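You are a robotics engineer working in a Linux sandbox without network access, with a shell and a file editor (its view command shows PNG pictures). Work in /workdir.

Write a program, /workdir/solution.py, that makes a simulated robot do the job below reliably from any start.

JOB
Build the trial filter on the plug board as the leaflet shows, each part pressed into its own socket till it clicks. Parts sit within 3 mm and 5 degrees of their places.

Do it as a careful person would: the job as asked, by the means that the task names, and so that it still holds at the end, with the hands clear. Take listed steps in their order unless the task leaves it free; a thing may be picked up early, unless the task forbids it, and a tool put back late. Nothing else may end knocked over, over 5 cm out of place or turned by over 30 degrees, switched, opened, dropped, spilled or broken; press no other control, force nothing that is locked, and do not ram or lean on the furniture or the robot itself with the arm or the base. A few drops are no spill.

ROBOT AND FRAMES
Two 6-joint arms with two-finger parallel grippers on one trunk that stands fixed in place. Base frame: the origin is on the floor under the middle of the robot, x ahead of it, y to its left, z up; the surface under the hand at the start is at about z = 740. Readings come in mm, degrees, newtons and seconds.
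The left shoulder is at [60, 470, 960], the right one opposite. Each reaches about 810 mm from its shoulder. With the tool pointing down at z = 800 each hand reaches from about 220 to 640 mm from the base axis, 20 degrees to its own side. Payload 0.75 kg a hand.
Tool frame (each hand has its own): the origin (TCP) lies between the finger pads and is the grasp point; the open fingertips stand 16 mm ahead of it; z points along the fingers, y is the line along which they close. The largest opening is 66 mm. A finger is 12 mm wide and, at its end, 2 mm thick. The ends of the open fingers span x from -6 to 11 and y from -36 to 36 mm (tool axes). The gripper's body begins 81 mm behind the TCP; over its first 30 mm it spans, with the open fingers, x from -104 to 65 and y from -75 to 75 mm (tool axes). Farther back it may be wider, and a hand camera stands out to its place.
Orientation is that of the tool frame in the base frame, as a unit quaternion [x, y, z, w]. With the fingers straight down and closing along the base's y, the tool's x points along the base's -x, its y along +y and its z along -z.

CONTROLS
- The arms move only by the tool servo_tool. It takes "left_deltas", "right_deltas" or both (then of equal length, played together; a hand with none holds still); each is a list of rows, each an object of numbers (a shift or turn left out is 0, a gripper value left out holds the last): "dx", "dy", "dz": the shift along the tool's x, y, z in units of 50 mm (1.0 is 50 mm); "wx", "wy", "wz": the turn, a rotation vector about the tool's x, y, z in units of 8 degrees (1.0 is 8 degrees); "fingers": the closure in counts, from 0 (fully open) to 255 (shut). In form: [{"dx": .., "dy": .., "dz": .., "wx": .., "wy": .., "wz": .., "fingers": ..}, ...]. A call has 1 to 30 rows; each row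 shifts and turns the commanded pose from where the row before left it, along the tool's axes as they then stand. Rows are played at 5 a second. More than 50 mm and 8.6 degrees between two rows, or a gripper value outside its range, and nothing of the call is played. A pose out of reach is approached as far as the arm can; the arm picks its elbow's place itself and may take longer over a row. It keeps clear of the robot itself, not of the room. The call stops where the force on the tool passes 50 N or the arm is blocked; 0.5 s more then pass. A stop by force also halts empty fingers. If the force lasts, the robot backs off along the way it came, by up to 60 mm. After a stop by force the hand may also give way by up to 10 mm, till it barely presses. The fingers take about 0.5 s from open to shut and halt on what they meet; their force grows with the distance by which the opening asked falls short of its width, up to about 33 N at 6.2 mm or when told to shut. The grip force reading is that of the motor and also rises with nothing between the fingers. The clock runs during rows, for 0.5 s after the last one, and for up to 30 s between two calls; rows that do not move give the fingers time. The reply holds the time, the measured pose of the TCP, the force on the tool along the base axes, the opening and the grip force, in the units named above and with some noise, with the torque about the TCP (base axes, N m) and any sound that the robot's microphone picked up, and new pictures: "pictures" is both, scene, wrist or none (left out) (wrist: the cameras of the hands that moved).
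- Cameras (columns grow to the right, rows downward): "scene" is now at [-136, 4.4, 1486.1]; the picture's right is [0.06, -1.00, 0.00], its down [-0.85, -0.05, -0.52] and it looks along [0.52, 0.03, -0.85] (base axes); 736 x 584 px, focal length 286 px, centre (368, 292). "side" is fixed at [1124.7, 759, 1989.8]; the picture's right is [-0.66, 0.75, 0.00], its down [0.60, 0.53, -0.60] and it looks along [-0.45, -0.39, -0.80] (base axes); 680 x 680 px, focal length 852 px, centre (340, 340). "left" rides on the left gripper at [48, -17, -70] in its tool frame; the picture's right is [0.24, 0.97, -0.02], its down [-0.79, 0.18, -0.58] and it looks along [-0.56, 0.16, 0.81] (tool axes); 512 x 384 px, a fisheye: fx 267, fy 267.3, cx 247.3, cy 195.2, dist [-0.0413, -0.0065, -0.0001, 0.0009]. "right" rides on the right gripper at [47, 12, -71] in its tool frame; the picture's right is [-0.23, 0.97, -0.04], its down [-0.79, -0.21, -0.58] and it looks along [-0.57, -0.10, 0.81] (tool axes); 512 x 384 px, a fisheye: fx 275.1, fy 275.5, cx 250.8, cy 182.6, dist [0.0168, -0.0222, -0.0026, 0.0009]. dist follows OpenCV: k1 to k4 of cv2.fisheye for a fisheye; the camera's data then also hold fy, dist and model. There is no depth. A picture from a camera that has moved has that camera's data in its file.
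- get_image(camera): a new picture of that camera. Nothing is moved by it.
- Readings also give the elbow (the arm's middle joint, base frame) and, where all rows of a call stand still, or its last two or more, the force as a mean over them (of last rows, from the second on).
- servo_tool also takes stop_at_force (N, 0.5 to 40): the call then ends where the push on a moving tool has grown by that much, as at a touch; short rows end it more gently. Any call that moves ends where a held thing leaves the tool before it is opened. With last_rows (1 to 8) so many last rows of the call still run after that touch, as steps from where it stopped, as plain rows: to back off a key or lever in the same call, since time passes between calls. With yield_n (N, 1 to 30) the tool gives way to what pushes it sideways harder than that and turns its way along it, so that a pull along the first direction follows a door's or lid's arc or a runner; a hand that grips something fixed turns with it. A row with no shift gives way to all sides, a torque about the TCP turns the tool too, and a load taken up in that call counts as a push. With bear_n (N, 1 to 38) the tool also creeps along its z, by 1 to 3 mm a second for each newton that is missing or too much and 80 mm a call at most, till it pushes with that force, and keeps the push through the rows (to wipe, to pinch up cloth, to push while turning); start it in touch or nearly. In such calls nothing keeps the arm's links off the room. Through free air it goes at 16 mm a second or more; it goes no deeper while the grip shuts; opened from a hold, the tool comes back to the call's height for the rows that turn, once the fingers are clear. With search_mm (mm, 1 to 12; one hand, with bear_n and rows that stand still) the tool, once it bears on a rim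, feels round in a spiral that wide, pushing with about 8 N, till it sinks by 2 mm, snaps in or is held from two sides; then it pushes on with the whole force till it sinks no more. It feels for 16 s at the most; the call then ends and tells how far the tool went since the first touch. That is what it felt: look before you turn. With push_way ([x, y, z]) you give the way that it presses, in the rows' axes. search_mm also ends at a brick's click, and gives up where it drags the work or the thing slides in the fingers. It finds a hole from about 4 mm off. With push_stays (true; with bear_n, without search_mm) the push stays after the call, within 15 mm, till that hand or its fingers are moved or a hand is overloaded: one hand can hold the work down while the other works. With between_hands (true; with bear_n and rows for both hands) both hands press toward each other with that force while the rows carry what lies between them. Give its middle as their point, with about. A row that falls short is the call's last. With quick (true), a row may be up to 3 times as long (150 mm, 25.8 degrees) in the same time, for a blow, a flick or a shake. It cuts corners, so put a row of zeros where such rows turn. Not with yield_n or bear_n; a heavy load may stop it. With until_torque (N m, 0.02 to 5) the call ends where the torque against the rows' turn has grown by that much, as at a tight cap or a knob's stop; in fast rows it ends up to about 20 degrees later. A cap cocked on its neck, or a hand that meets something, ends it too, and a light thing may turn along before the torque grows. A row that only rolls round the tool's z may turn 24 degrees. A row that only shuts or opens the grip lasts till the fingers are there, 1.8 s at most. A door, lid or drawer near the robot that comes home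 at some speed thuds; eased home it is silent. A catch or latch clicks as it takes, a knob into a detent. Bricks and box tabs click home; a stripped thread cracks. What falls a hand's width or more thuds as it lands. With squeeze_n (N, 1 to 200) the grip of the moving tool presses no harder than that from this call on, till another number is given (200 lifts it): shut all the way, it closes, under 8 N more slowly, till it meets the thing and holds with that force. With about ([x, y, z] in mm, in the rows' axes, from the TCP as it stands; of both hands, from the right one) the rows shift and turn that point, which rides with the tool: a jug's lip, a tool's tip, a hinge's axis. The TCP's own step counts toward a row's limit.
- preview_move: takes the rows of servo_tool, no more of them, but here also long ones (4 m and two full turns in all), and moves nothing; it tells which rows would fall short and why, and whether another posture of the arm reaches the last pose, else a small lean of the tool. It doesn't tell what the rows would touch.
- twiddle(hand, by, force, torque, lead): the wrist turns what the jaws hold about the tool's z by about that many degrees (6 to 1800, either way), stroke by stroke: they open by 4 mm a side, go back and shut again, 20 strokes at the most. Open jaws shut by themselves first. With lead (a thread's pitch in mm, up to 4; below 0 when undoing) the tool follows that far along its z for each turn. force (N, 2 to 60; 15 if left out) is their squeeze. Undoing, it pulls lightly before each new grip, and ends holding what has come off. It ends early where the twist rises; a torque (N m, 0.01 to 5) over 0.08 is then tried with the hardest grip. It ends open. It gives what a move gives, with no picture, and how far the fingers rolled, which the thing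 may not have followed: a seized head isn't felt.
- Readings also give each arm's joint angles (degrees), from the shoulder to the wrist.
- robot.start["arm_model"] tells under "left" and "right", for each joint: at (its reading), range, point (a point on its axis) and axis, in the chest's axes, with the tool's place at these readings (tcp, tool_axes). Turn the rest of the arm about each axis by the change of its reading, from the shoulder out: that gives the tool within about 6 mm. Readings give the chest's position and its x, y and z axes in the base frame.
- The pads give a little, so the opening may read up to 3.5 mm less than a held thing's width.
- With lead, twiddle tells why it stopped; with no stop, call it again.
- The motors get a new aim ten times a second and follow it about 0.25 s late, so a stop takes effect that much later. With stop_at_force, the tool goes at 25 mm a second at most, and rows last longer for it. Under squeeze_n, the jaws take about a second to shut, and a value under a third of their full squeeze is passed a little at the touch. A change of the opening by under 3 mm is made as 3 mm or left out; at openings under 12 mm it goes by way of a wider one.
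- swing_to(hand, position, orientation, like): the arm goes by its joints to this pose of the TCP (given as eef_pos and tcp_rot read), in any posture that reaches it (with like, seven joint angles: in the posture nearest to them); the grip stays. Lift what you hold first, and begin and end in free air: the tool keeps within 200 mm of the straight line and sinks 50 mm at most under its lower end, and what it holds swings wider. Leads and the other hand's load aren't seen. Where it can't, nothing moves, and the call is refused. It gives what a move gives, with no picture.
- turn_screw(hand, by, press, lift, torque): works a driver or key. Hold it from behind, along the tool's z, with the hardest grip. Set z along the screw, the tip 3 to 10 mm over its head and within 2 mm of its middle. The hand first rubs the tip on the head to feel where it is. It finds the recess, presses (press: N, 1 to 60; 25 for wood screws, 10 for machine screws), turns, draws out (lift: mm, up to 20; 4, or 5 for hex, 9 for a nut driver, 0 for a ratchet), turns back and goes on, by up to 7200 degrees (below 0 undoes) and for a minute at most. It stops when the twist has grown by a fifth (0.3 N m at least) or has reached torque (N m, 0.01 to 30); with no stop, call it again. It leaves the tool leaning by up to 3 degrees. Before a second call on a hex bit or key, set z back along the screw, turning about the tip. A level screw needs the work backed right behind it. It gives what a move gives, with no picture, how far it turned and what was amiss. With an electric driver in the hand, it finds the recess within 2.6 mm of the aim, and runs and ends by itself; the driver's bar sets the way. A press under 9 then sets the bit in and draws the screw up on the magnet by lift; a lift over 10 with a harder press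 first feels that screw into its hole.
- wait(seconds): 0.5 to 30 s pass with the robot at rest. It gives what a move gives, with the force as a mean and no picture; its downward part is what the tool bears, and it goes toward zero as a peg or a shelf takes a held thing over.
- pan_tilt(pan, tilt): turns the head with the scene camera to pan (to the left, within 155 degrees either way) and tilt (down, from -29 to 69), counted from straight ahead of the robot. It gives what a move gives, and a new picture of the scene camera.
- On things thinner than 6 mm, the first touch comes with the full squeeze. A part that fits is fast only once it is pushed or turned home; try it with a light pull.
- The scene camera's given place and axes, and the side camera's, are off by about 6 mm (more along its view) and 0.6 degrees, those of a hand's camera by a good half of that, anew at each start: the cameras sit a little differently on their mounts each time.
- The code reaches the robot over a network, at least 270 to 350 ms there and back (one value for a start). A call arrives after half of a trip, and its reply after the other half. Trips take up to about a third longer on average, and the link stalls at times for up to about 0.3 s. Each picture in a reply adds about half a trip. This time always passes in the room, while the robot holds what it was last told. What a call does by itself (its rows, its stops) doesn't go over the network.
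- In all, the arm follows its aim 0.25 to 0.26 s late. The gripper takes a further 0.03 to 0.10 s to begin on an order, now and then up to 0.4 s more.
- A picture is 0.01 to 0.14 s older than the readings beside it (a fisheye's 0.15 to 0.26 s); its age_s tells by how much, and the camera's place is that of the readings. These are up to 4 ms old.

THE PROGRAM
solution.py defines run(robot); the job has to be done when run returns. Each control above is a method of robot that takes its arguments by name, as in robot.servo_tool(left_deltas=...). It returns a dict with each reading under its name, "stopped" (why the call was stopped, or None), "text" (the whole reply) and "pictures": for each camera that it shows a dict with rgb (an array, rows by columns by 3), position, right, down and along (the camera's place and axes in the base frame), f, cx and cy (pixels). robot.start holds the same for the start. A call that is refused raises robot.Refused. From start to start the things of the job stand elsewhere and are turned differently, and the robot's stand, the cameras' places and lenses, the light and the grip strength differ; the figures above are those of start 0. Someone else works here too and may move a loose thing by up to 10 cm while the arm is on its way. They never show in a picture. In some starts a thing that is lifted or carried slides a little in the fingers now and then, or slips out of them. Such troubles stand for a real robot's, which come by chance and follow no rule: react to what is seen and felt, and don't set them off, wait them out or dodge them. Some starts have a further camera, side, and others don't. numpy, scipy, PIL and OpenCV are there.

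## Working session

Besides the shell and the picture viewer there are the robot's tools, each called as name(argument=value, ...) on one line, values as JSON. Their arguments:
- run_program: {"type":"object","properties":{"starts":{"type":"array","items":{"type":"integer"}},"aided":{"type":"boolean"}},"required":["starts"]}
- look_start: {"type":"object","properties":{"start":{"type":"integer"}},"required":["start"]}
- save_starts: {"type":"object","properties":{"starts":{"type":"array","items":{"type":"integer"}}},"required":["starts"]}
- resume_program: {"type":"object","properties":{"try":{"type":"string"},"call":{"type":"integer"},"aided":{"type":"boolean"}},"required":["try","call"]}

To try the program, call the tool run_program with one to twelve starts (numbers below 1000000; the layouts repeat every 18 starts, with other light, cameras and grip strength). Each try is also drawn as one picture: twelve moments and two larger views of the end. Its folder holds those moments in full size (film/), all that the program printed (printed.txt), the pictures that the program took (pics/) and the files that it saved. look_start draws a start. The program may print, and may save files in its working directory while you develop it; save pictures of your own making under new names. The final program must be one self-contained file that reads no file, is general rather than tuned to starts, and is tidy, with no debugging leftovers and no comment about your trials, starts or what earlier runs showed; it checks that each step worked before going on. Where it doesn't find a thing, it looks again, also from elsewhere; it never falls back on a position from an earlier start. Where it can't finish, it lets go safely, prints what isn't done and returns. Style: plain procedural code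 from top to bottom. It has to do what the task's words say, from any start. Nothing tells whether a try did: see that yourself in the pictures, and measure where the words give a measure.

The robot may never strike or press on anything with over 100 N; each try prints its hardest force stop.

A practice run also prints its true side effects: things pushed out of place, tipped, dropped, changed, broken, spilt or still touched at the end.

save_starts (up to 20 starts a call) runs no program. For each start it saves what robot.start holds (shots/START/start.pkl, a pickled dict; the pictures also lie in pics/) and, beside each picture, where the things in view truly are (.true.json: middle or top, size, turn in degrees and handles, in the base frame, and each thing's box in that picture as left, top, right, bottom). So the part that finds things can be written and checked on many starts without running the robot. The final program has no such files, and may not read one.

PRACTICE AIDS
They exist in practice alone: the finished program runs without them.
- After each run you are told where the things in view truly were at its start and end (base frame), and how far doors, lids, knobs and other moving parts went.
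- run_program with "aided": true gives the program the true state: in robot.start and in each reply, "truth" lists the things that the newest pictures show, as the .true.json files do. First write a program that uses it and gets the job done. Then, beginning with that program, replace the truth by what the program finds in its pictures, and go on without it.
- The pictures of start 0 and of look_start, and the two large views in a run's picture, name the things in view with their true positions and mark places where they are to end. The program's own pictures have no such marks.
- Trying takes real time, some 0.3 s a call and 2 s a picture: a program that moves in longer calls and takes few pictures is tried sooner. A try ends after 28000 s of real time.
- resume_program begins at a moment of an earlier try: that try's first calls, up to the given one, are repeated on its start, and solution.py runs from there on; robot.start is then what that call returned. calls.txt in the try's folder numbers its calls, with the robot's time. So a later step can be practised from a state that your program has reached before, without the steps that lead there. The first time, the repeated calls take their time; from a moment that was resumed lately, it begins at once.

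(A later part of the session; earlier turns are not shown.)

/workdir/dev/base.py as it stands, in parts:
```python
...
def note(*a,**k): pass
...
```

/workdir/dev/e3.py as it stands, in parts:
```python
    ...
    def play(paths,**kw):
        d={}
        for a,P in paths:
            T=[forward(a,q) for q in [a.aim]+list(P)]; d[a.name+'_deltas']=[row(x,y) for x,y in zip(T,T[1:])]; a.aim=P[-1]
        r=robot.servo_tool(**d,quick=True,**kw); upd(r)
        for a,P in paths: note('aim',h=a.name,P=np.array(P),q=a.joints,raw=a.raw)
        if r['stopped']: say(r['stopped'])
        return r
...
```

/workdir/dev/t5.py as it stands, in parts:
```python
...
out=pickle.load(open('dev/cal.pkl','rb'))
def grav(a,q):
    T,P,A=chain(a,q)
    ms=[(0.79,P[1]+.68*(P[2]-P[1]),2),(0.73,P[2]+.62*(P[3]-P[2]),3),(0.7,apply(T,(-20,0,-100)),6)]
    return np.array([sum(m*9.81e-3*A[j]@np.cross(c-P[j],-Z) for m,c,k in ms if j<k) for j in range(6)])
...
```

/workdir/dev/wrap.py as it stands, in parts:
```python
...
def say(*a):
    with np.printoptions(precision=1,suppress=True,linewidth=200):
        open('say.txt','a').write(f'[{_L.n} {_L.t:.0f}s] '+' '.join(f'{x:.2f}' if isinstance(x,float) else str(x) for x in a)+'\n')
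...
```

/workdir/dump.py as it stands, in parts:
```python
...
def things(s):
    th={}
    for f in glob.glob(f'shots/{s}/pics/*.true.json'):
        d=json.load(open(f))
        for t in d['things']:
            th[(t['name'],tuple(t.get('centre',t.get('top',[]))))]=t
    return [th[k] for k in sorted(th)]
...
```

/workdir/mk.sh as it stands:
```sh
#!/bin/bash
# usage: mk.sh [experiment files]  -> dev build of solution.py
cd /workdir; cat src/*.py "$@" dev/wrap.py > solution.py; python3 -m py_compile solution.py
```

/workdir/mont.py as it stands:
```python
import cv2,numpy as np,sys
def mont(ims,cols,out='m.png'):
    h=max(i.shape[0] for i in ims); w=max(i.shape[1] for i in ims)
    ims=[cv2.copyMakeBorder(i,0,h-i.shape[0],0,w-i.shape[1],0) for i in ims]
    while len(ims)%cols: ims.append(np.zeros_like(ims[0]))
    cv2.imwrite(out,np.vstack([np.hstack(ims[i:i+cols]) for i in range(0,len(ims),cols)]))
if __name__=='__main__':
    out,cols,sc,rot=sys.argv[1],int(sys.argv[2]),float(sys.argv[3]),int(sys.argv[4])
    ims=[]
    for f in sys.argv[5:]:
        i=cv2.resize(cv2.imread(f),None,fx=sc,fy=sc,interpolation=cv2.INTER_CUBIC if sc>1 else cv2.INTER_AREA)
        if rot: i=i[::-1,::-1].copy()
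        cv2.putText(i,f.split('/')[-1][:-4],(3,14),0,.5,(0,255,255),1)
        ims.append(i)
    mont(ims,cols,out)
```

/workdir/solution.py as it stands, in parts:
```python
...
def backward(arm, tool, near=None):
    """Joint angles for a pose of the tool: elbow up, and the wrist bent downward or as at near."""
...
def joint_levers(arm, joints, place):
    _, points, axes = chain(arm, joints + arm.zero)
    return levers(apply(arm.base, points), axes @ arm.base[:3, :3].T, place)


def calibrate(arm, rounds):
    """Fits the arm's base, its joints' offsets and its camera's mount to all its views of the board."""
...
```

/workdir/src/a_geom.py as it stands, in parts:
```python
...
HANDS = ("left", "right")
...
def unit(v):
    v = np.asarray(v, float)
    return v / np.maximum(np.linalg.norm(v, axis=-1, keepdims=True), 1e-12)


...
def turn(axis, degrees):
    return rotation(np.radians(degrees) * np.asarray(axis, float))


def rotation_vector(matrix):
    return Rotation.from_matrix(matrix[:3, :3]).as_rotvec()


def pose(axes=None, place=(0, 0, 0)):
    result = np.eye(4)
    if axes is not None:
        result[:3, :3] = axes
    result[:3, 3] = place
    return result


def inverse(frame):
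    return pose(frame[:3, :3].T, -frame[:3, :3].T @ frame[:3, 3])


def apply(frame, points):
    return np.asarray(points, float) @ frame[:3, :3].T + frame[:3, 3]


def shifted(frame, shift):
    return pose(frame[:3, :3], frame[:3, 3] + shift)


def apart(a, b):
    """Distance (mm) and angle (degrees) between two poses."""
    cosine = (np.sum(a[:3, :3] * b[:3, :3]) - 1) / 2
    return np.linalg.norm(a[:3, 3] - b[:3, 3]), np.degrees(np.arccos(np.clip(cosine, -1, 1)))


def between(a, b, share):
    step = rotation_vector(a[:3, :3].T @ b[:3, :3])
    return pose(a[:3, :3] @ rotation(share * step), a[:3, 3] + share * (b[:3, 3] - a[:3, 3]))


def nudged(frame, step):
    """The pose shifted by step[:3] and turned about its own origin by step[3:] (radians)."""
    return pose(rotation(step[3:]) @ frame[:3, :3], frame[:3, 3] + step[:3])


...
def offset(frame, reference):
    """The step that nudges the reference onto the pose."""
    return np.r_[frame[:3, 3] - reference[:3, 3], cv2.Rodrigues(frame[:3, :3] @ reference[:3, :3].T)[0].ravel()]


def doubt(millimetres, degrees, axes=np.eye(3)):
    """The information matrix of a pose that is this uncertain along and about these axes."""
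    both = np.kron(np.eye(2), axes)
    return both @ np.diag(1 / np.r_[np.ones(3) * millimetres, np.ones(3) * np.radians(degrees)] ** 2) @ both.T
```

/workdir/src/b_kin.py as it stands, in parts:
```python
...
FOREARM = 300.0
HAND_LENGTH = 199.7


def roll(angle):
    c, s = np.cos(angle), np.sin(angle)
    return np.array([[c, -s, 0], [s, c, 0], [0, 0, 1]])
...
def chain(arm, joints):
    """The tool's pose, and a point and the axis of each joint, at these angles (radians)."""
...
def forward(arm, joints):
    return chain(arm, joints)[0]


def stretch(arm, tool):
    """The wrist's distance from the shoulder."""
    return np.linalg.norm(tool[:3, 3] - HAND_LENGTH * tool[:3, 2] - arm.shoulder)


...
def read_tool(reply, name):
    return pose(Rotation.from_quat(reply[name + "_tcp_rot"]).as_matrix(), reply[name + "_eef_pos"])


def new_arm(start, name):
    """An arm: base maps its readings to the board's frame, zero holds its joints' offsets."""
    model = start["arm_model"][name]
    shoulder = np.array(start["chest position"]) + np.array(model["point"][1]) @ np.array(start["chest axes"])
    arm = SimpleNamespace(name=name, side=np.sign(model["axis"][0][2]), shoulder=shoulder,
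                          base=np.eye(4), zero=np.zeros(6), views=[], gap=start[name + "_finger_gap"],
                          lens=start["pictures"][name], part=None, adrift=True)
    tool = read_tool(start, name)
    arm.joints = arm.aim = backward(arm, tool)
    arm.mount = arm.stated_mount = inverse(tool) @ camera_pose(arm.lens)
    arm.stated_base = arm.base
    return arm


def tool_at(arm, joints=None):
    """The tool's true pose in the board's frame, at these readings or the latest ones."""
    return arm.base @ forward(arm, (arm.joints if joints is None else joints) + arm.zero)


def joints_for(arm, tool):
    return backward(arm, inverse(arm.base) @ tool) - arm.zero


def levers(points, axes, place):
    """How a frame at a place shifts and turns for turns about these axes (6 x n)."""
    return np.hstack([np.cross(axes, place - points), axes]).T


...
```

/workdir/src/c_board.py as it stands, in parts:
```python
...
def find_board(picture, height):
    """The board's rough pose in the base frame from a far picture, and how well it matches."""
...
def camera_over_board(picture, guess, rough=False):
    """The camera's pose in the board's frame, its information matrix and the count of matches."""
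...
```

View /workdir/m.png

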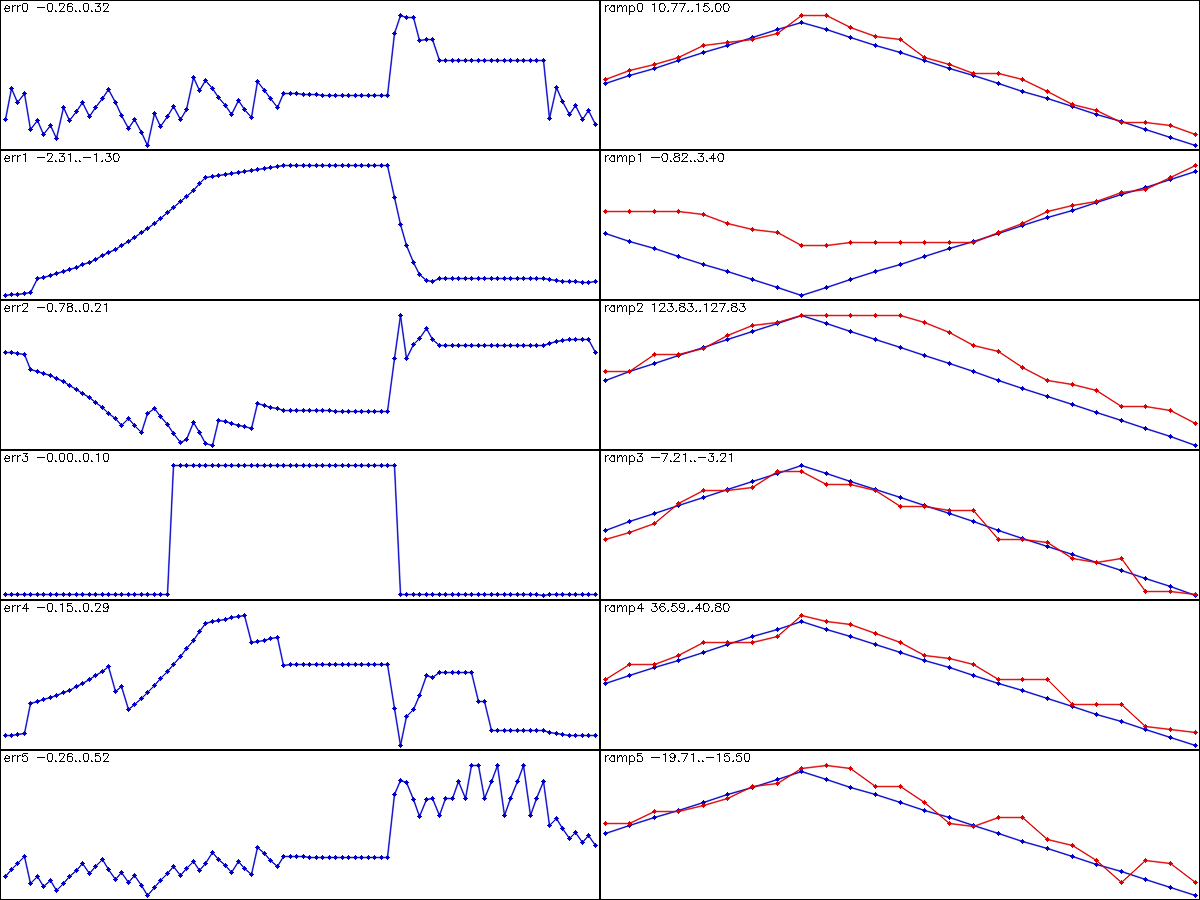

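```bash
cd /workdir && python3 - <<'E'
s=open('dev/e3.py').read(); s=s[:s.index('    rng=')]+'''
    q0=[a.aim+np.radians([0,0,0,10,0,0]) for a in A]
    for tag,pat in (('one',[3,3,0,0]),('ease',[3,3,1.5,.5,.1,0,0]),('roll',None)):
        E=[]
        for k in [0,0,0]+list(range(1,12)):
            Q=[q+np.radians(.06*k) for q in q0]
            if pat: play([(a,[q-np.radians(m) for m in pat]) for a,q in zip(A,Q)])
            else: play([(a,[q-np.radians(3),q-np.radians(3),q-np.radians([0,0,0,0,0,5]),q,q]) for a,q in zip(A,Q)])
            E.append(np.degrees(A[0].joints-Q[0])*10)
        for j in range(6): say(tag,j,np.array(E)[:,j])
'''
open('dev/e5.py','w').write(s)
E
./mk.sh dev/e5.py
```

```text
(no output)
```

run_program(starts=[1])

```text
start 1: the program ran to its end; ended at 81 s after 44 calls; force stops 0; side effects: none; picture: runs/008_start1/film.png
truly, at the start (base frame, mm): fuse plug middle [522.0, -448.0, 756.0], turned 65.0 degrees; large choke middle [693.0, -242.0, 756.0], turned -5.0 degrees; small choke middle [680.0, 361.0, 756.0], turned 72.0 degrees; line link middle [604.0, 51.0, 756.0], turned 78.0 degrees; neutral link middle [333.0, -251.0, 756.0], turned -164.0 degrees; large choke middle [560.0, 247.0, 756.0], turned -10.0 degrees; small choke middle [527.0, 440.0, 756.0], turned -133.0 degrees; neutral link middle [372.0, -306.0, 775.0], turned -174.0 degrees; earth link middle [591.0, 330.0, 756.0], turned 123.0 degrees; ferrite plug middle [612.0, -146.0, 756.0], turned -71.0 degrees; earth link middle [354.0, 504.0, 756.0], turned -119.0 degrees; earth link middle [298.0, 260.0, 756.0], turned 84.0 degrees; varistor plug middle [604.0, -62.0, 756.0], turned -84.0 degrees; resistor plug middle [420.0, 481.0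, 756.0], turned 5.0 degrees; film capacitor middle [287.0, -311.0, 756.0], turned 11.0 degrees; film capacitor middle [233.0, 285.0, 756.0], turned 167.0 degrees
truly, at the end (base frame, mm): fuse plug middle [522.0, -448.0, 756.0], turned 65.0 degrees; large choke middle [693.0, -242.0, 756.0], turned -5.0 degrees; small choke middle [680.0, 361.0, 756.0], turned 72.0 degrees; line link middle [604.0, 51.0, 756.0], turned 78.0 degrees; neutral link middle [333.0, -251.0, 756.0], turned -164.0 degrees; large choke middle [560.0, 247.0, 756.0], turned -10.0 degrees; small choke middle [527.0, 440.0, 756.0], turned -133.0 degrees; neutral link middle [372.0, -306.0, 775.0], turned -174.0 degrees; earth link middle [591.0, 330.0, 756.0], turned 123.0 degrees; ferrite plug middle [612.0, -146.0, 756.0], turned -71.0 degrees; earth link middle [354.0, 504.0, 756.0], turned -119.0 degrees; earth link middle [298.0, 260.0, 756.0], turned 84.0 degrees; varistor plug middle [604.0, -62.0, 756.0], turned -84.0 degrees; resistor plug middle [420.0, 481.0, 756.0], turned 5.0 degrees; film capacitor middle [287.0, -311.0, 756.0], turned 11.0 degrees; film capacitor middle [233.0, 285.0, 756.0], turned 167.0 degrees
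calls 44 pics 4 real 55s cpu 1s
```

```bash
cd /workdir && cat runs/008*/say.txt
```

```text
[16 25s] one 0 [-1.  -5.2  2.3  5.7  6.6  3.   1.5  0.5 -4.1 -1.3  2.  -0.1  0.1 -1.3]
[16 25s] one 1 [-5.3 -2.1 -2.8 -2.7 -2.2 -1.6  2.   6.1 -0.5  0.2 -3.6 -2.2 -6.5 -4.6]
[16 25s] one 2 [ 9.9  2.6  7.6  7.3  5.5  1.4  5.1  2.   3.4  2.1  2.7 -0.3  0.7  0.7]
[16 25s] one 3 [-2.5 -2.  -2.8 -2.9 -4.7 -1.8 -2.  -2.4 -1.7 -1.1 -3.9 -2.3 -1.8 -2.1]
[16 25s] one 4 [-7.3 -0.3 -5.8 -6.9 -7.2  0.9 -7.9 -6.8  1.4 -0.8  0.7 -0.2  4.5  4.4]
[16 25s] one 5 [-3.  -7.7  3.9  7.   8.4  4.6  1.5 -0.8 -3.6 -1.4  3.   2.5  1.8  1.2]
[30 56s] ease 0 [-2.4 -3.7 -2.   0.4 -0.1 -1.2 -0.6 -0.2  0.2 -0.1 -0.8 -0.5  1.7  0.8]
[30 56s] ease 1 [ 1.3  4.   1.2  0.2  1.5  2.6  2.1  1.6  1.2  0.3 -1.2 -3.1 -1.3 -0.2]
[30 56s] ease 2 [ 2.3 -0.1  2.6  1.1 -0.3 -2.9  1.4  1.7  2.2  3.1  2.7  3.5  1.3  1.2]
[30 56s] ease 3 [-1.4 -0.2 -3.6 -1.2 -0.6 -2.7 -2.6 -4.2 -3.2 -3.2 -3.1 -3.3 -4.1 -2.2]
[30 56s] ease 4 [-2.9 -3.3 -2.5 -0.7  0.5  3.3 -4.9 -2.5 -4.  -1.2 -2.8 -2.6 -1.8 -1.6]
[30 56s] ease 5 [-3.3 -6.1 -2.  -1.5  2.2 -0.4 -2.1 -2.4 -0.5 -0.8  1.8  1.9  2.   0.2]
[44 81s] roll 0 [-0.2  0.8 -0.1  0.6  2.3  1.9 -2.1 -2.6 -1.4 -0.1  1.4 -0.3 -3.7 -3.3]
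[44 81s] roll 1 [-2.1  3.1  2.7 -0.6  3.2  6.3 -0.4  1.3  7.1  7.5  7.5  6.4  1.3  2.6]
[44 81s] roll 2 [ 7.5  5.3 -3.4  2.1  1.6 -4.2 -0.  -1.  -5.9 -5.8 -2.3 -2.  -2.3 -3.4]
[44 81s] roll 3 [-2.4  0.5 -1.6 -0.9 -3.1 -2.5 -1.7 -0.3 -1.4 -3.3 -3.2 -1.1 -0.1 -2. ]
[44 81s] roll 4 [-8.3 -7.4  0.9 -3.6 -7.1 -3.  -1.2 -2.2 -0.2  0.4 -4.1 -0.9  1.   1.8]
[44 81s] roll 5 [-1.3 -1.4  0.9  0.7  1.1  0.8 -2.2 -1.2  1.3 -0.5  1.2 -2.2 -2.  -1.3]
```

```bash
cd /workdir && cat > dev/t9.py <<'E'
from t5 import *
for s,D0 in out.items():
  for h,sd in (('left',-1),('right',1)):
    D=[d for d in D0 if d['h']==h][4:]
    if not D: continue
    a=NS(side=sd,shoulder=np.array([60,-sd*470,960.]),zero=np.zeros(6),base=np.eye(4))
    Q=np.array([backward(a,d['tool']) for d in D]); E=np.degrees(Q-[d['cmd'] for d in D]); G=np.array([grav(a,q) for q in Q])
    Tq=np.array([joint_levers(a,q,d['tool'][:3,3]).T@np.r_[np.array(d['F'])/1000,d['M']] for q,d in zip(Q,D)])
    o=[]
    for j in range(6):
        A=np.c_[E[:,j],G[:,j]]; c=np.linalg.lstsq(A,Tq[:,j],rcond=None)[0]; S=np.array([np.sign(d['cmd']-d['prev'])[j] for d in D]); c2=np.linalg.lstsq(np.c_[S,G[:,j]],Tq[:,j],rcond=None)[0]
        o.append(np.r_[c[0]*57.3,c[1],(Tq[:,j]-A@c).std(),c2,(Tq[:,j]-np.c_[S,G[:,j]]@c2).std()])
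    print(s,h,'kp,g,rms',*np.array(o).T[:3]); print('     fric,g,rms',*np.array(o).T[3:])
E
python3 dev/t9.py
```

```text
1 left kp,g,rms [-10.27   8.97  54.04   6.45 -35.82   0.38] [0.   0.03 0.02 0.03 0.03 0.1 ] [0.52 0.34 0.84 0.14 0.7  0.02]
     fric,g,rms [-0.13 -0.16 -0.97 -0.02  0.27 -0.01] [ 0.    0.03  0.08 -0.12  0.62  0.1 ] [0.5  0.34 0.42 0.14 0.71 0.02]
1 right kp,g,rms [-0.3   1.97 60.26  0.38  4.3   0.05] [ 0.    0.03  0.03  0.12 -0.54 -0.05] [0.36 0.43 0.88 0.11 0.72 0.03]
     fric,g,rms [-0.13 -0.08 -1.01  0.01  0.09 -0.01] [ 0.    0.03  0.04  0.15 -0.4  -0.03] [0.33 0.42 0.44 0.11 0.72 0.02]
2 left kp,g,rms [ 9.84  5.14 75.03 -0.74 -9.57  0.51] [ 0.    0.07 -0.05 -0.31 -0.    0.07] [0.44 0.42 0.88 0.13 0.7  0.03]
     fric,g,rms [-0.14 -0.1  -1.01  0.02  0.31 -0.01] [ 0.    0.07  0.02 -0.25  0.29  0.06] [0.43 0.42 0.48 0.13 0.64 0.03]
2 right kp,g,rms [-12.37  -5.55 108.62   3.92 -21.16   2.13] [ 0.    0.05  0.1   0.06  0.71 -0.19] [0.36 0.29 0.87 0.15 0.72 0.02]
     fric,g,rms [ 0.09  0.05 -1.14  0.02  0.29 -0.02] [ 0.    0.04  0.03  0.1   0.83 -0.08] [0.35 0.3  0.53 0.15 0.68 0.02]
8 left kp,g,rms [ 14.18  10.36  99.86   2.17 -10.47   1.09] [ 0.    0.04 -0.03 -0.01  1.35 -0.17] [0.3  0.4  0.75 0.16 0.62 0.03]
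     fric,g,rms [ 0.01 -0.11 -1.    0.03  0.09 -0.01] [ 0.    0.04  0.01 -0.03  1.54 -0.17] [0.29 0.41 0.37 0.16 0.62 0.03]
```

```bash
cd /workdir && python3 - <<'E'
s=open('src/b_kin.py').read()
s=s.replace('''lens=start["pictures"][name], part=None, adrift=True)''','''lens=start["pictures"][name], part=None, adrift=True, ways=np.zeros(6),
                          drag=DRAG.copy(), drag_scatter=np.array([np.diag(row ** 2) for row in DRAG_DOUBT]))''')
s=s.replace("HAND_LENGTH = 199.7\n",'''HAND_LENGTH = 199.7
# By how many degrees each joint trails its aim: per N m of weight, by friction, and by friction per N m.
DRAG = np.array([[0, 0.15, 0], [0.1, 0.45, 0.06], [0.1, 0.35, 0.03], [0.1, 0.1, 0], [0.1, 0.2, 0], [0, 0.25, 0]])
DRAG_DOUBT = np.array([[0, 0.1, 0], [0.15, 0.25, 0.05], [0.15, 0.2, 0.04], [0.3, 0.1, 0], [0.5, 0.15, 0], [0, 0.15, 0]])
''')
s=s.replace("arm.joints = arm.aim = backward","arm.joints = arm.aim = arm.goal = backward")
open('src/b_kin.py','w').write(s)
E
cat > src/f_move.py <<'E'


# ---------------------------------------------------------------- moving soft joints exactly

def weight_torques(arm, joints):
    """The torques (N m) that the arm's own weight puts on its joints."""
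    tool, points, axes = chain(arm, joints)
    torques = np.zeros(6)
    for newtons, middle, count in ((7.7, 0.32 * points[1] + 0.68 * points[2], 2),
                                   (7.2, 0.38 * points[2] + 0.62 * points[3], 3),
                                   (6.9, apply(tool, (-20, 0, -100)), 6)):
        lever = middle - points[:count]
        torques[:count] += newtons / 1000 * (axes[:count, 1] * lever[:, 0] - axes[:count, 0] * lever[:, 1])
    return torques


def drag_terms(arm, joints, ways):
    torques = weight_torques(arm, joints)
    return np.stack([-torques, ways, ways * np.abs(torques)], 1)


def lead(arm, joints, ways):
    """How far the aim must lie ahead of joints that turn these ways (0: at rest, with no pull)."""
    return np.radians(np.sum(drag_terms(arm, joints, ways) * arm.drag, 1))


def learn_drag(arm, which):
    terms = drag_terms(arm, arm.joints, arm.ways)
    surprise = np.degrees(arm.aim - arm.joints - lead(arm, arm.joints, arm.ways))
    for joint in np.flatnonzero(which):
        spread = arm.drag_scatter[joint] @ terms[joint]
        variance = terms[joint] @ spread + 0.2 ** 2
        if surprise[joint] ** 2 < 16 * variance:
            arm.drag[joint] += spread * surprise[joint] / variance
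            arm.drag_scatter[joint] -= 0.7 * np.outer(spread, spread) / variance


def take_readings(job, reply):
    for arm in job.arms:
        angles = np.radians(np.delete(reply[arm.name + "_joint angles"], 2))
        arm.joints = angles
        for _ in range(2):
            tool, points, axes = chain(arm, arm.joints)
            scale = np.array([8, 8, 8, 900, 900, 900])
            slope = np.vstack([scale[:, None] * levers(points, axes, tool[:3, 3]), 1200 * np.eye(6)])
            miss = np.r_[scale * offset(read_tool(reply, arm.name), tool), 1200 * (angles - arm.joints)]
            arm.joints = arm.joints + np.linalg.lstsq(slope, miss, rcond=None)[0]
        arm.gap = reply[arm.name + "_finger_gap"]
        arm.force = arm.base[:3, :3] @ reply[arm.name + "_ft_force"]
    return reply


def servo_row(before, after):
    step = inverse(before) @ after
    values = np.r_[step[:3, 3] / 50, np.degrees(rotation_vector(step)) / 8]
    return dict(zip(("dx", "dy", "dz", "wx", "wy", "wz"), np.where(np.abs(values) > 1e-9, values, 0).tolist()))


def play(job, arm, aims, gap=None, **options):
    """Gives the joints one aim after another, five a second, and the fingers an opening."""
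    for first in range(0, len(aims), 30):
        batch = aims[first:first + 30]
        tools = [forward(arm, joints) for joints in [arm.aim, *batch]]
        rows = [servo_row(a, b) for a, b in zip(tools, tools[1:])]
        if gap is not None:
            rows[0]["fingers"] = int(np.clip(round(255 * (1 - gap / 66)), 0, 255))
        if np.any(np.array([apart(a, b) for a, b in zip(tools, tools[1:])]) > (48, 8.2)):
            options = dict(options, quick=True)
        reply = take_readings(job, job.robot.servo_tool(**{arm.name + "_deltas": rows}, **options))
        arm.aim = batch[-1]
        if reply["stopped"]:
            say("STOPPED", reply["stopped"])
            arm.aim = arm.goal = arm.joints
            arm.adrift = True
            break
    return reply


def pin_aim(job, arm):
    """Gives the arm an aim that is known exactly, which it isn't at the start or after a stop."""
    aim = arm.joints + lead(arm, arm.joints, np.zeros(6))
    tool = forward(arm, aim)
    try:
        reply = job.robot.swing_to(hand=arm.name, position=tool[:3, 3].tolist(),
                                   orientation=Rotation.from_matrix(tool[:3, :3]).as_quat().tolist(),
                                   like=np.insert(np.degrees(aim), 2, 0).tolist())
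    except job.robot.Refused:
        say("pin refused")
        return
    take_readings(job, reply)
    arm.aim, arm.goal, arm.adrift = aim, arm.joints, False


def pace(arm, path, stride):
    """Spreads rows along a path of joint angles, at most a stride (mm) apart, gently at both ends."""
    fine = np.concatenate([path[:1]] + [np.linspace(a, b, int(np.abs(b - a).max() / 0.08) + 2)[1:]
                                        for a, b in zip(path, path[1:])])
    tools = [forward(arm, joints) for joints in fine]
    lengths = np.array([apart(a, b) for a, b in zip(tools, tools[1:])]) * (1, 4.2)
    lengths = np.maximum(lengths.max(1), 3 * np.degrees(np.abs(np.diff(fine, axis=0)).max(1)))
    marks = np.r_[0, np.cumsum(lengths + 1e-9)]
    count = 0
    while True:
        count += 1
        index = np.arange(count)
        steps = np.minimum(stride, np.minimum(15 + 25 * index, 2 + 7 * (count - 1 - index) ** 1.6))
        if steps.sum() >= marks[-1]:
            break
    wanted = np.cumsum(steps) * marks[-1] / steps.sum()
    return list(np.stack([np.interp(wanted, marks, column) for column in fine.T], 1))


def follow(job, arm, path, stride=70, rest=1, free=True, **options):
    """Takes the joints through these angles, aiming ahead of them by their sag and friction."""
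    aims, turned, anchor = [], np.zeros(6), arm.joints
    for joints in pace(arm, [arm.joints, *path], stride):
        moves = np.abs(joints - anchor) > np.radians(0.07)
        ways = np.where(moves, np.sign(joints - anchor), arm.ways)
        turned = np.where(ways == arm.ways, turned, 0) + moves * np.abs(joints - anchor)
        anchor, arm.ways = np.where(moves, joints, anchor), ways
        aims.append(joints + lead(arm, joints, ways))
    arm.goal = path[-1]
    reply = play(job, arm, aims + aims[-1:] * rest, **options)
    if free and rest and not arm.adrift:
        learn_drag(arm, turned > np.radians(0.8))
    return reply


def line_to(arm, tool, start=None):
    """Joint angles along the straight line to a pose of the tool."""
    start = tool_at(arm) if start is None else start
    distance, angle = apart(start, tool)
    count = int(max(distance / 12, angle / 5)) + 1
    return [joints_for(arm, between(start, tool, (k + 1) / count)) for k in range(count)]


def miss_of(arm, tool, point):
    """How far a point that rides with the tool is from where this pose would put it."""
    return apply(tool_at(arm), point) - apply(tool, point)


def settle(job, arm, tool, limits, axes=np.eye(3), point=(0, 0, 12), tries=7):
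    """Corrects the aim till a point of the tool is within limits (mm, along these axes) of its place."""
    goal = arm.goal = joints_for(arm, tool)
    for _ in range(tries):
        miss = miss_of(arm, tool, point) @ axes
        say("   settle", miss, np.degrees(arm.joints - goal) * 10)
        if np.linalg.norm(miss / limits) < 1 and apart(tool_at(arm), tool)[1] < 1.5:
            return True
        short = goal - arm.joints
        short *= np.abs(short) > np.radians([0.05, 0.1, 0.1, 0.15, 0.12, 0.4])
        ways = np.where(short != 0, np.sign(short), arm.ways)
        aim = np.where(ways == arm.ways, arm.aim + 0.8 * short, goal + lead(arm, goal, 0.85 * ways))
        arm.ways = ways
        if play(job, arm, [0.15 * arm.aim + 0.85 * aim, aim])["stopped"]:
            return False
    return np.linalg.norm(miss_of(arm, tool, point) @ axes / limits) < 1.6


def relax(job, arm, rows=1, **options):
    """Aims at where the arm is, so that it neither pushes nor pulls."""
    arm.ways, arm.goal = np.zeros(6), arm.joints
    aim = arm.joints + lead(arm, arm.joints, arm.ways)
    return play(job, arm, pace(arm, [arm.aim, aim], 40) + [aim] * (rows - 1), **options)


def snap(job, arm, reply=None):
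    """A picture of the hand's camera with its true pose; the board in it improves the arm's model."""
    picture = (reply or job.robot.get_image(camera=arm.name))["pictures"][arm.name]
    camera, known, count = camera_over_board(picture, tool_at(arm) @ arm.mount, rough=len(arm.views) < 5)
    say("   snap", arm.name, picture["call"], count, offset(camera, tool_at(arm) @ arm.mount) * [1, 1, 1, 57, 57, 57])
    if count:
        scatter = np.linalg.inv(known + doubt(30, 10)) + np.linalg.inv(doubt(0.1, 0.03))
        arm.views.append((arm.joints, camera, scatter))
        calibrate(arm, 3 if len(arm.views) < 12 else 1)
    reckoned = tool_at(arm) @ arm.mount
    picture["pose"] = nudged(reckoned, np.linalg.solve(known + doubt(0.5, 0.12), known @ offset(camera, reckoned)))
    picture["tool"] = picture["pose"] @ inverse(arm.mount)
    picture["gap"], picture["matches"] = arm.gap, count
    note("snap", hand=arm.name, pose=picture["pose"], tool=picture["tool"], gap=arm.gap, matches=count, tools=[tool_at(a) for a in job.arms], gaps=[a.gap for a in job.arms])
    return picture
E
cat > dev/x0.py <<'E'
PARK=np.radians([-10,-10,100,0,90,0])
def aimed(arm,eye,target,spin):
    z=unit(np.array(target,float)-eye); x=unit(np.cross(turn(Z,spin)@Y,z)); return pose(np.array([x,np.cross(z,x),z]).T,eye)@inverse(arm.mount)
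def okq(arm,T):
    q=np.degrees(joints_for(arm,T)); return stretch(arm,inverse(arm.base)@T)<592 and 15<q[4]<120 and abs(q[5])<168 and abs(q[3])<150 and q[1]<67
def setup(robot):
    job=SimpleNamespace(robot=robot,arms=[new_arm(robot.start,h) for h in HANDS])
    for a in job.arms: pin_aim(job,a); follow(job,a,[PARK])
    B,sc=find_board(robot.get_image(camera='scene')['pictures']['scene'],770)
    for a in job.arms:
        a.base=a.stated_base=inverse(B); s=a.side
        follow(job,a,[joints_for(a,aimed(a,np.array([s*200,-130,330]),[s*170,-30,0],0))])
        for eye,tg,spin in (((200,-130,300),(150,-40,0),0),((260,-60,240),(120,-40,0),-60),((100,-60,260),(180,-40,0),-110),((140,-170,200),(130,-50,0),-20),
                 ((300,-150,220),(130,-30,0),50),((150,-100,300),(170,-30,0),70),((300,-40,230),(140,-50,0),130),((200,-30,260),(160,-80,0),185)):
            T=aimed(a,np.array(eye)*[s,1,1],np.array(tg)*[s,1,1],spin*s); say(np.degrees(joints_for(a,T)),T[:3,3],okq(a,T))
            if okq(a,T): snap(job,a,follow(job,a,[joints_for(a,T)],rest=2,pictures='wrist')); say('err',np.degrees(a.joints-a.goal)*10)
        say(np.degrees(a.zero),a.mount[:3,3],np.sqrt(np.diag(a.unsure))*np.r_[1,1,1,[57]*9,1,1,1,57,57,57]*10,a.drag.T*10)
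        follow(job,a,[PARK])
    return job
E
cat > dev/e6.py <<'E'
def run(robot):
    job=setup(robot); L,R=job.arms
    for t in robot.start['truth']:
        P=np.array(t['centre']); a=L if P[1]>0 else R
        if t['name'] in getattr(job,'seen',[]): continue
        P=apply(a.base,P); sh=apply(a.base,a.shoulder); d=unit((P-sh)*[1,1,0]); spin=np.degrees(np.arctan2(-d[0],d[1]))
        T=aimed(a,P-25*d+[0,0,125],P-20*d,spin)
        if not okq(a,T): T=aimed(a,P-70*d+[0,0,118],P,spin)
        if not okq(a,T): say('skip',t['name']); continue
        job.seen=getattr(job,'seen',[])+[t['name']]
        o=R if a is L else L
        if np.abs(o.goal-PARK).max()>.1: follow(job,o,[PARK])
        r=follow(job,a,[joints_for(a,shifted(T,80*Z)),joints_for(a,T)],rest=2,pictures='wrist'); say(t['name'],P); snap(job,a,r); note('part',t=t,P=P,base=a.base)
        settle(job,a,T,[.8,.8,1.5])
        follow(job,a,[joints_for(a,shifted(T,80*Z))])
    follow(job,R,[PARK])
    for k,x in enumerate((Y,Z)):
        T=pose(np.array([x,np.cross(X,x),X]).T,[40,-180,135]); say(np.degrees(joints_for(L,T)))
        follow(job,L,[joints_for(L,shifted(T,30*Z)),joints_for(L,T)],gap=34)
        for eye,tg in (([20,-180,290],[10,-180,135]),([20,-180,400],[-30,-180,135])):
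            V=aimed(R,np.array(eye),tg,90); say(okq(R,V),np.degrees(joints_for(R,V)))
            snap(job,R,follow(job,R,[joints_for(R,shifted(V,[60,0,60])),joints_for(R,V)],rest=2,pictures='wrist'))
E
./mk.sh dev/x0.py dev/e6.py
```

```text
(no output)
```

run_program(starts=[12], aided=true)

```text
start 12: the program ran to its end; ended at 160 s after 63 calls; force stops 0; side effects: none; picture: runs/009_start12/film.png
truly, at the start (base frame, mm): fuse plug middle [292.0, -455.0, 755.0], turned 80.0 degrees; large choke middle [411.0, -407.0, 755.0], turned -58.0 degrees; small choke middle [582.0, 155.0, 755.0], turned -44.0 degrees; line link middle [456.0, 506.0, 755.0], turned 21.0 degrees; neutral link middle [394.0, -461.0, 755.0], turned 75.0 degrees; large choke middle [692.0, 383.0, 755.0], turned 121.0 degrees; small choke middle [294.0, 484.0, 755.0], turned -81.0 degrees; neutral link middle [606.0, -273.0, 755.0], turned -130.0 degrees; earth link middle [374.0, 538.0, 755.0], turned 93.0 degrees; ferrite plug middle [297.0, -212.0, 755.0], turned -28.0 degrees; earth link middle [292.0, 278.0, 755.0], turned 30.0 degrees; earth link middle [373.0, 474.0, 755.0], turned -28.0 degrees; varistor plug middle [323.0, -397.0, 755.0], turned -82.0 degrees; resistor plug middle [523.0, 272.0, 755.0], turned -107.0 degrees; film capacitor middle [578.0, -403.0, 755.0], turned 136.0 degrees; film capacitor middle [527.0, 495.0, 755.0], turned 54.0 degrees
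truly, at the end (base frame, mm): fuse plug middle [292.0, -455.0, 755.0], turned 80.0 degrees; large choke middle [411.0, -407.0, 755.0], turned -58.0 degrees; small choke middle [582.0, 155.0, 755.0], turned -44.0 degrees; line link middle [456.0, 506.0, 755.0], turned 21.0 degrees; neutral link middle [394.0, -461.0, 755.0], turned 75.0 degrees; large choke middle [692.0, 383.0, 755.0], turned 121.0 degrees; small choke middle [294.0, 484.0, 755.0], turned -81.0 degrees; neutral link middle [606.0, -273.0, 755.0], turned -130.0 degrees; earth link middle [374.0, 538.0, 755.0], turned 93.0 degrees; ferrite plug middle [297.0, -212.0, 755.0], turned -28.0 degrees; earth link middle [292.0, 278.0, 755.0], turned 30.0 degrees; earth link middle [373.0, 474.0, 755.0], turned -28.0 degrees; varistor plug middle [323.0, -397.0, 755.0], turned -82.0 degrees; resistor plug middle [523.0, 272.0, 755.0], turned -107.0 degrees; film capacitor middle [578.0, -403.0, 755.0], turned 136.0 degrees; film capacitor middle [527.0, 495.0, 755.0], turned 54.0 degrees
job,R,follow(job,R,[joints_for(R,shifted(V,[60,0,60])),joints_for(R,V)],rest=2,pictures='wrist'))
               ~~~~~~^^^^^^^^^^^^^^^^^^^^^^^^^^^^^^^^^^^^^^^^^^^^^^^^^^^^^^^^^^^^^^^^^^^^^^^^^^^^^^^^^^^^
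  File "solution.py", line 580, in follow
    reply = play(job, arm, aims + aims[-1:] * rest, **options)
  File "solution.py", line 526, in play
    reply = take_readings(job, job.robot.servo_tool(**{arm.name + "_deltas": rows}, **options))
                               ~~~~~~~~~~~~~~~~~~~~^^^^^^^^^^^^^^^^^^^^^^^^^^^^^^^^^^^^^^^^^^^
  File "solution.py", line 694, in call
    r=getattr(s._r,name)(**kw); s.n+=1; s._put(name,kw,r); return r
           ~~~~~~~~~~~~^^
Refused: row 1 steps farther than a row can; nothing moved

calls 62 pics 31 real 134s cpu 4s
```

```bash
cd /workdir && cat runs/009*/say.txt | tr -s ' ' | grep -v '^\[[0-9 s]*\] \[' | cut -c1-230
```

```text
[7 14s] snap left 7 226 [-0.3 -8. -6.4 -1.4 -2.1 3.9]
[7 14s] err [-0.4 0.9 0.7 -1. 1.4 -1.1]
[8 17s] snap left 8 304 [ 0.4 -2.3 1.1 0.5 -0.5 0.1]
[8 17s] err [ 0.4 -0.3 0.2 -2.2 -1.1 -1.1]
[9 20s] snap left 9 167 [-5.7 -3.6 -0.8 0.2 0.4 0.1]
[9 20s] err [-0.8 -0.3 0.5 2.1 -0.9 -4.1]
[10 24s] snap left 10 207 [ 0.4 0.9 0.8 -0.2 0.1 0.1]
[10 24s] err [ 0.6 0.4 0.2 -1.1 -0.3 1.8]
[11 27s] snap left 11 313 [ 0.3 -0.4 0.4 0.1 -0.1 0.1]
[11 27s] err [ 0.7 1.1 -1.9 -3.1 1.3 0.8]
[12 30s] snap left 12 224 [-0.6 0.2 -0.8 -0.1 0. -0.2]
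[12 30s] err [-0.8 -3.5 4.3 0.7 -3.6 1.2]
[13 34s] snap left 13 207 [-0.3 -0. -0.3 -0. -0.1 0. ]
[13 34s] err [ 1.3 -1.3 2.5 -1.1 -2.7 1.4]
[14 36s] snap left 14 321 [ 0.3 -0.2 -0. 0.1 0.1 -0. ]
[14 36s] err [-0.7 1.2 -0.8 -0.2 -0.6 -2.5]
 [1.8 5.9 4. 2. 2.3 2.6]
 [0. 0.9 0.4 0. 0. 0. ]]
[17 46s] snap right 17 303 [-4.4 -7.5 -4.8 -1.4 4.4 -1.6]
[17 46s] err [ 1.4 1.9 -3.1 -5. 0.3 2.2]
[18 50s] snap right 18 340 [-6.3 1.9 4.4 -0.1 0. 0. ]
[18 50s] err [-0.2 2.3 0.8 -0.6 -1.5 -3.9]
[19 53s] snap right 19 188 [6.4 1.7 0.9 0.1 0.5 0.3]
[19 53s] err [-1.2 1.6 -2.1 2. 0.1 -6.2]
[20 57s] snap right 20 294 [-0. -0.6 -0. 0. -0.1 0. ]
[20 57s] err [-0.9 -2. 2.1 0.4 -0.7 2.5]
[21 60s] snap right 21 291 [ 0.1 0.9 -0.2 -0.1 0.1 0.1]
[21 60s] err [-0.1 0. -0.6 -3.5 1.2 1. ]
[22 64s] snap right 22 238 [ 0. 0.4 0.2 -0. -0.1 0.1]
[22 64s] err [ 2.1 -0.4 0. -3.6 1.6 0.2]
[23 67s] snap right 23 337 [ 0.1 -0.7 0.2 0.2 -0.1 -0. ]
[23 67s] err [ 0.3 -0.5 0.8 -0.5 1.1 -2.8]
 [1.8 5.5 2.9 1.4 1.2 2.6]
 [0. 0.8 0.2 0. 0. 0. ]]
[25 74s] fuse plug [ 493.1 -146. -17.8]
[25 74s] snap right 25 0 [0. 0. 0. 0. 0. 0.]
[25 74s] settle [-0.4 0.2 0.8] [ 1. -1.9 0.2 -0.1 0.7 0.2]
[27 79s] large choke [445.5 -26.8 -17.4]
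[27 79s] snap right 27 0 [0. 0. 0. 0. 0. 0.]
[27 79s] settle [-0.3 -0.2 1. ] [ 0.7 -1.5 0.4 -0.2 0.9 2.2]
[28 81s] skip small choke
[30 87s] line link [-485.9 2.3 -15.3]
[30 87s] snap left 30 0 [0. 0. 0. 0. 0. 0.]
[30 87s] settle [-0.3 -0.4 0.4] [ 0. -0.5 0.5 -1. 0.7 -0.5]
[33 95s] neutral link [499.4 -44. -17.7]
[33 95s] snap right 33 0 [0. 0. 0. 0. 0. 0.]
[33 95s] settle [-0.6 0. 0.4] [ 1.6 0.3 -1.1 -0.7 2. 0.5]
[36 102s] small choke [-458.2 -158.8 -16.7]
[36 102s] snap left 36 0 [0. 0. 0. 0. 0. 0.]
[36 102s] settle [-0. -0.6 -0.3] [ 1.9 1.7 -0.4 -2.3 1.5 2.1]
[38 107s] earth link [-515. -80.8 -16.1]
[38 107s] snap left 38 0 [0. 0. 0. 0. 0. 0.]
[38 107s] settle [-1.1 -0.7 0.6] [-1.2 -0.6 0.1 -1.6 1.5 2. ]
[39 108s] settle [-0.1 0.6 -0.5] [ 0.6 -0.4 0.7 -0.7 -3.1 3.2]
[42 116s] ferrite plug [ 250.1 -140.1 -16.6]
[42 116s] snap right 42 0 [0. 0. 0. 0. 0. 0.]
[42 116s] settle [ 0. -0.5 0.6] [ 1.2 -1.2 0.8 -1. 0.4 2.6]
[44 121s] varistor plug [ 435.2 -114.8 -17.5]
[44 121s] snap right 44 0 [0. 0. 0. 0. 0. 0.]
[44 121s] settle [-0.2 -0.6 0.5] [ 1.7 -2. 1.8 -1. -0.8 2.9]
[47 130s] resistor plug [-254.5 77.5 -14.4]
[47 130s] snap left 47 0 [0. 0. 0. 0. 0. 0.]
[47 130s] settle [-0.9 -0.1 1.5] [ 0.3 -2.2 1.6 -2.8 1.2 2.8]
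[48 131s] settle [ 0.7 0.4 -3. ] [ 0. 4.5 -3.4 1.4 -1.6 2.8]
[49 132s] settle [-0.1 -1.4 -2.1] [0.1 2.6 0.4 1. 1.2 3.1]
[50 133s] settle [ 0.2 -1.4 -0.7] [ 0.3 1.7 -0.6 1.1 3.1 3.1]
[51 134s] settle [ 0.9 -0. 1.6] [ 0.4 -3.2 2.5 1.5 -1.6 2.9]
[52 136s] settle [1.3 0.1 1.8] [ 0.5 -2.5 0.7 2.2 -0.3 3.6]
[53 137s] settle [-0.1 -0.1 -0. ] [-0.3 0.6 -0.8 0.4 1. 3.4]
[56 145s] film capacitor [442.1 140.2 -17. ]
[56 145s] snap right 56 0 [0. 0. 0. 0. 0. 0.]
[56 145s] settle [-1.6 -0.7 -0.1] [ 1.9 1.4 -2.5 -0.3 4.2 4.2]
[57 146s] settle [-0.8 -1.4 -2.6] [ 0.3 0.5 4.7 2. -4.6 -4.6]
[58 148s] settle [-0.3 -0.5 0. ] [ 0.4 0.1 -0.1 -0.1 1.4 -1.5]
[61 157s] False [ 71.1 62. 10.7 -11.3 138.1 -33.1]
[62 159s] snap right 62 0 [0. 0. 0. 0. 0. 0.]
[62 159s] False [ 70.8 52.1 10.7 -8.9 141.4 -32.8]
```

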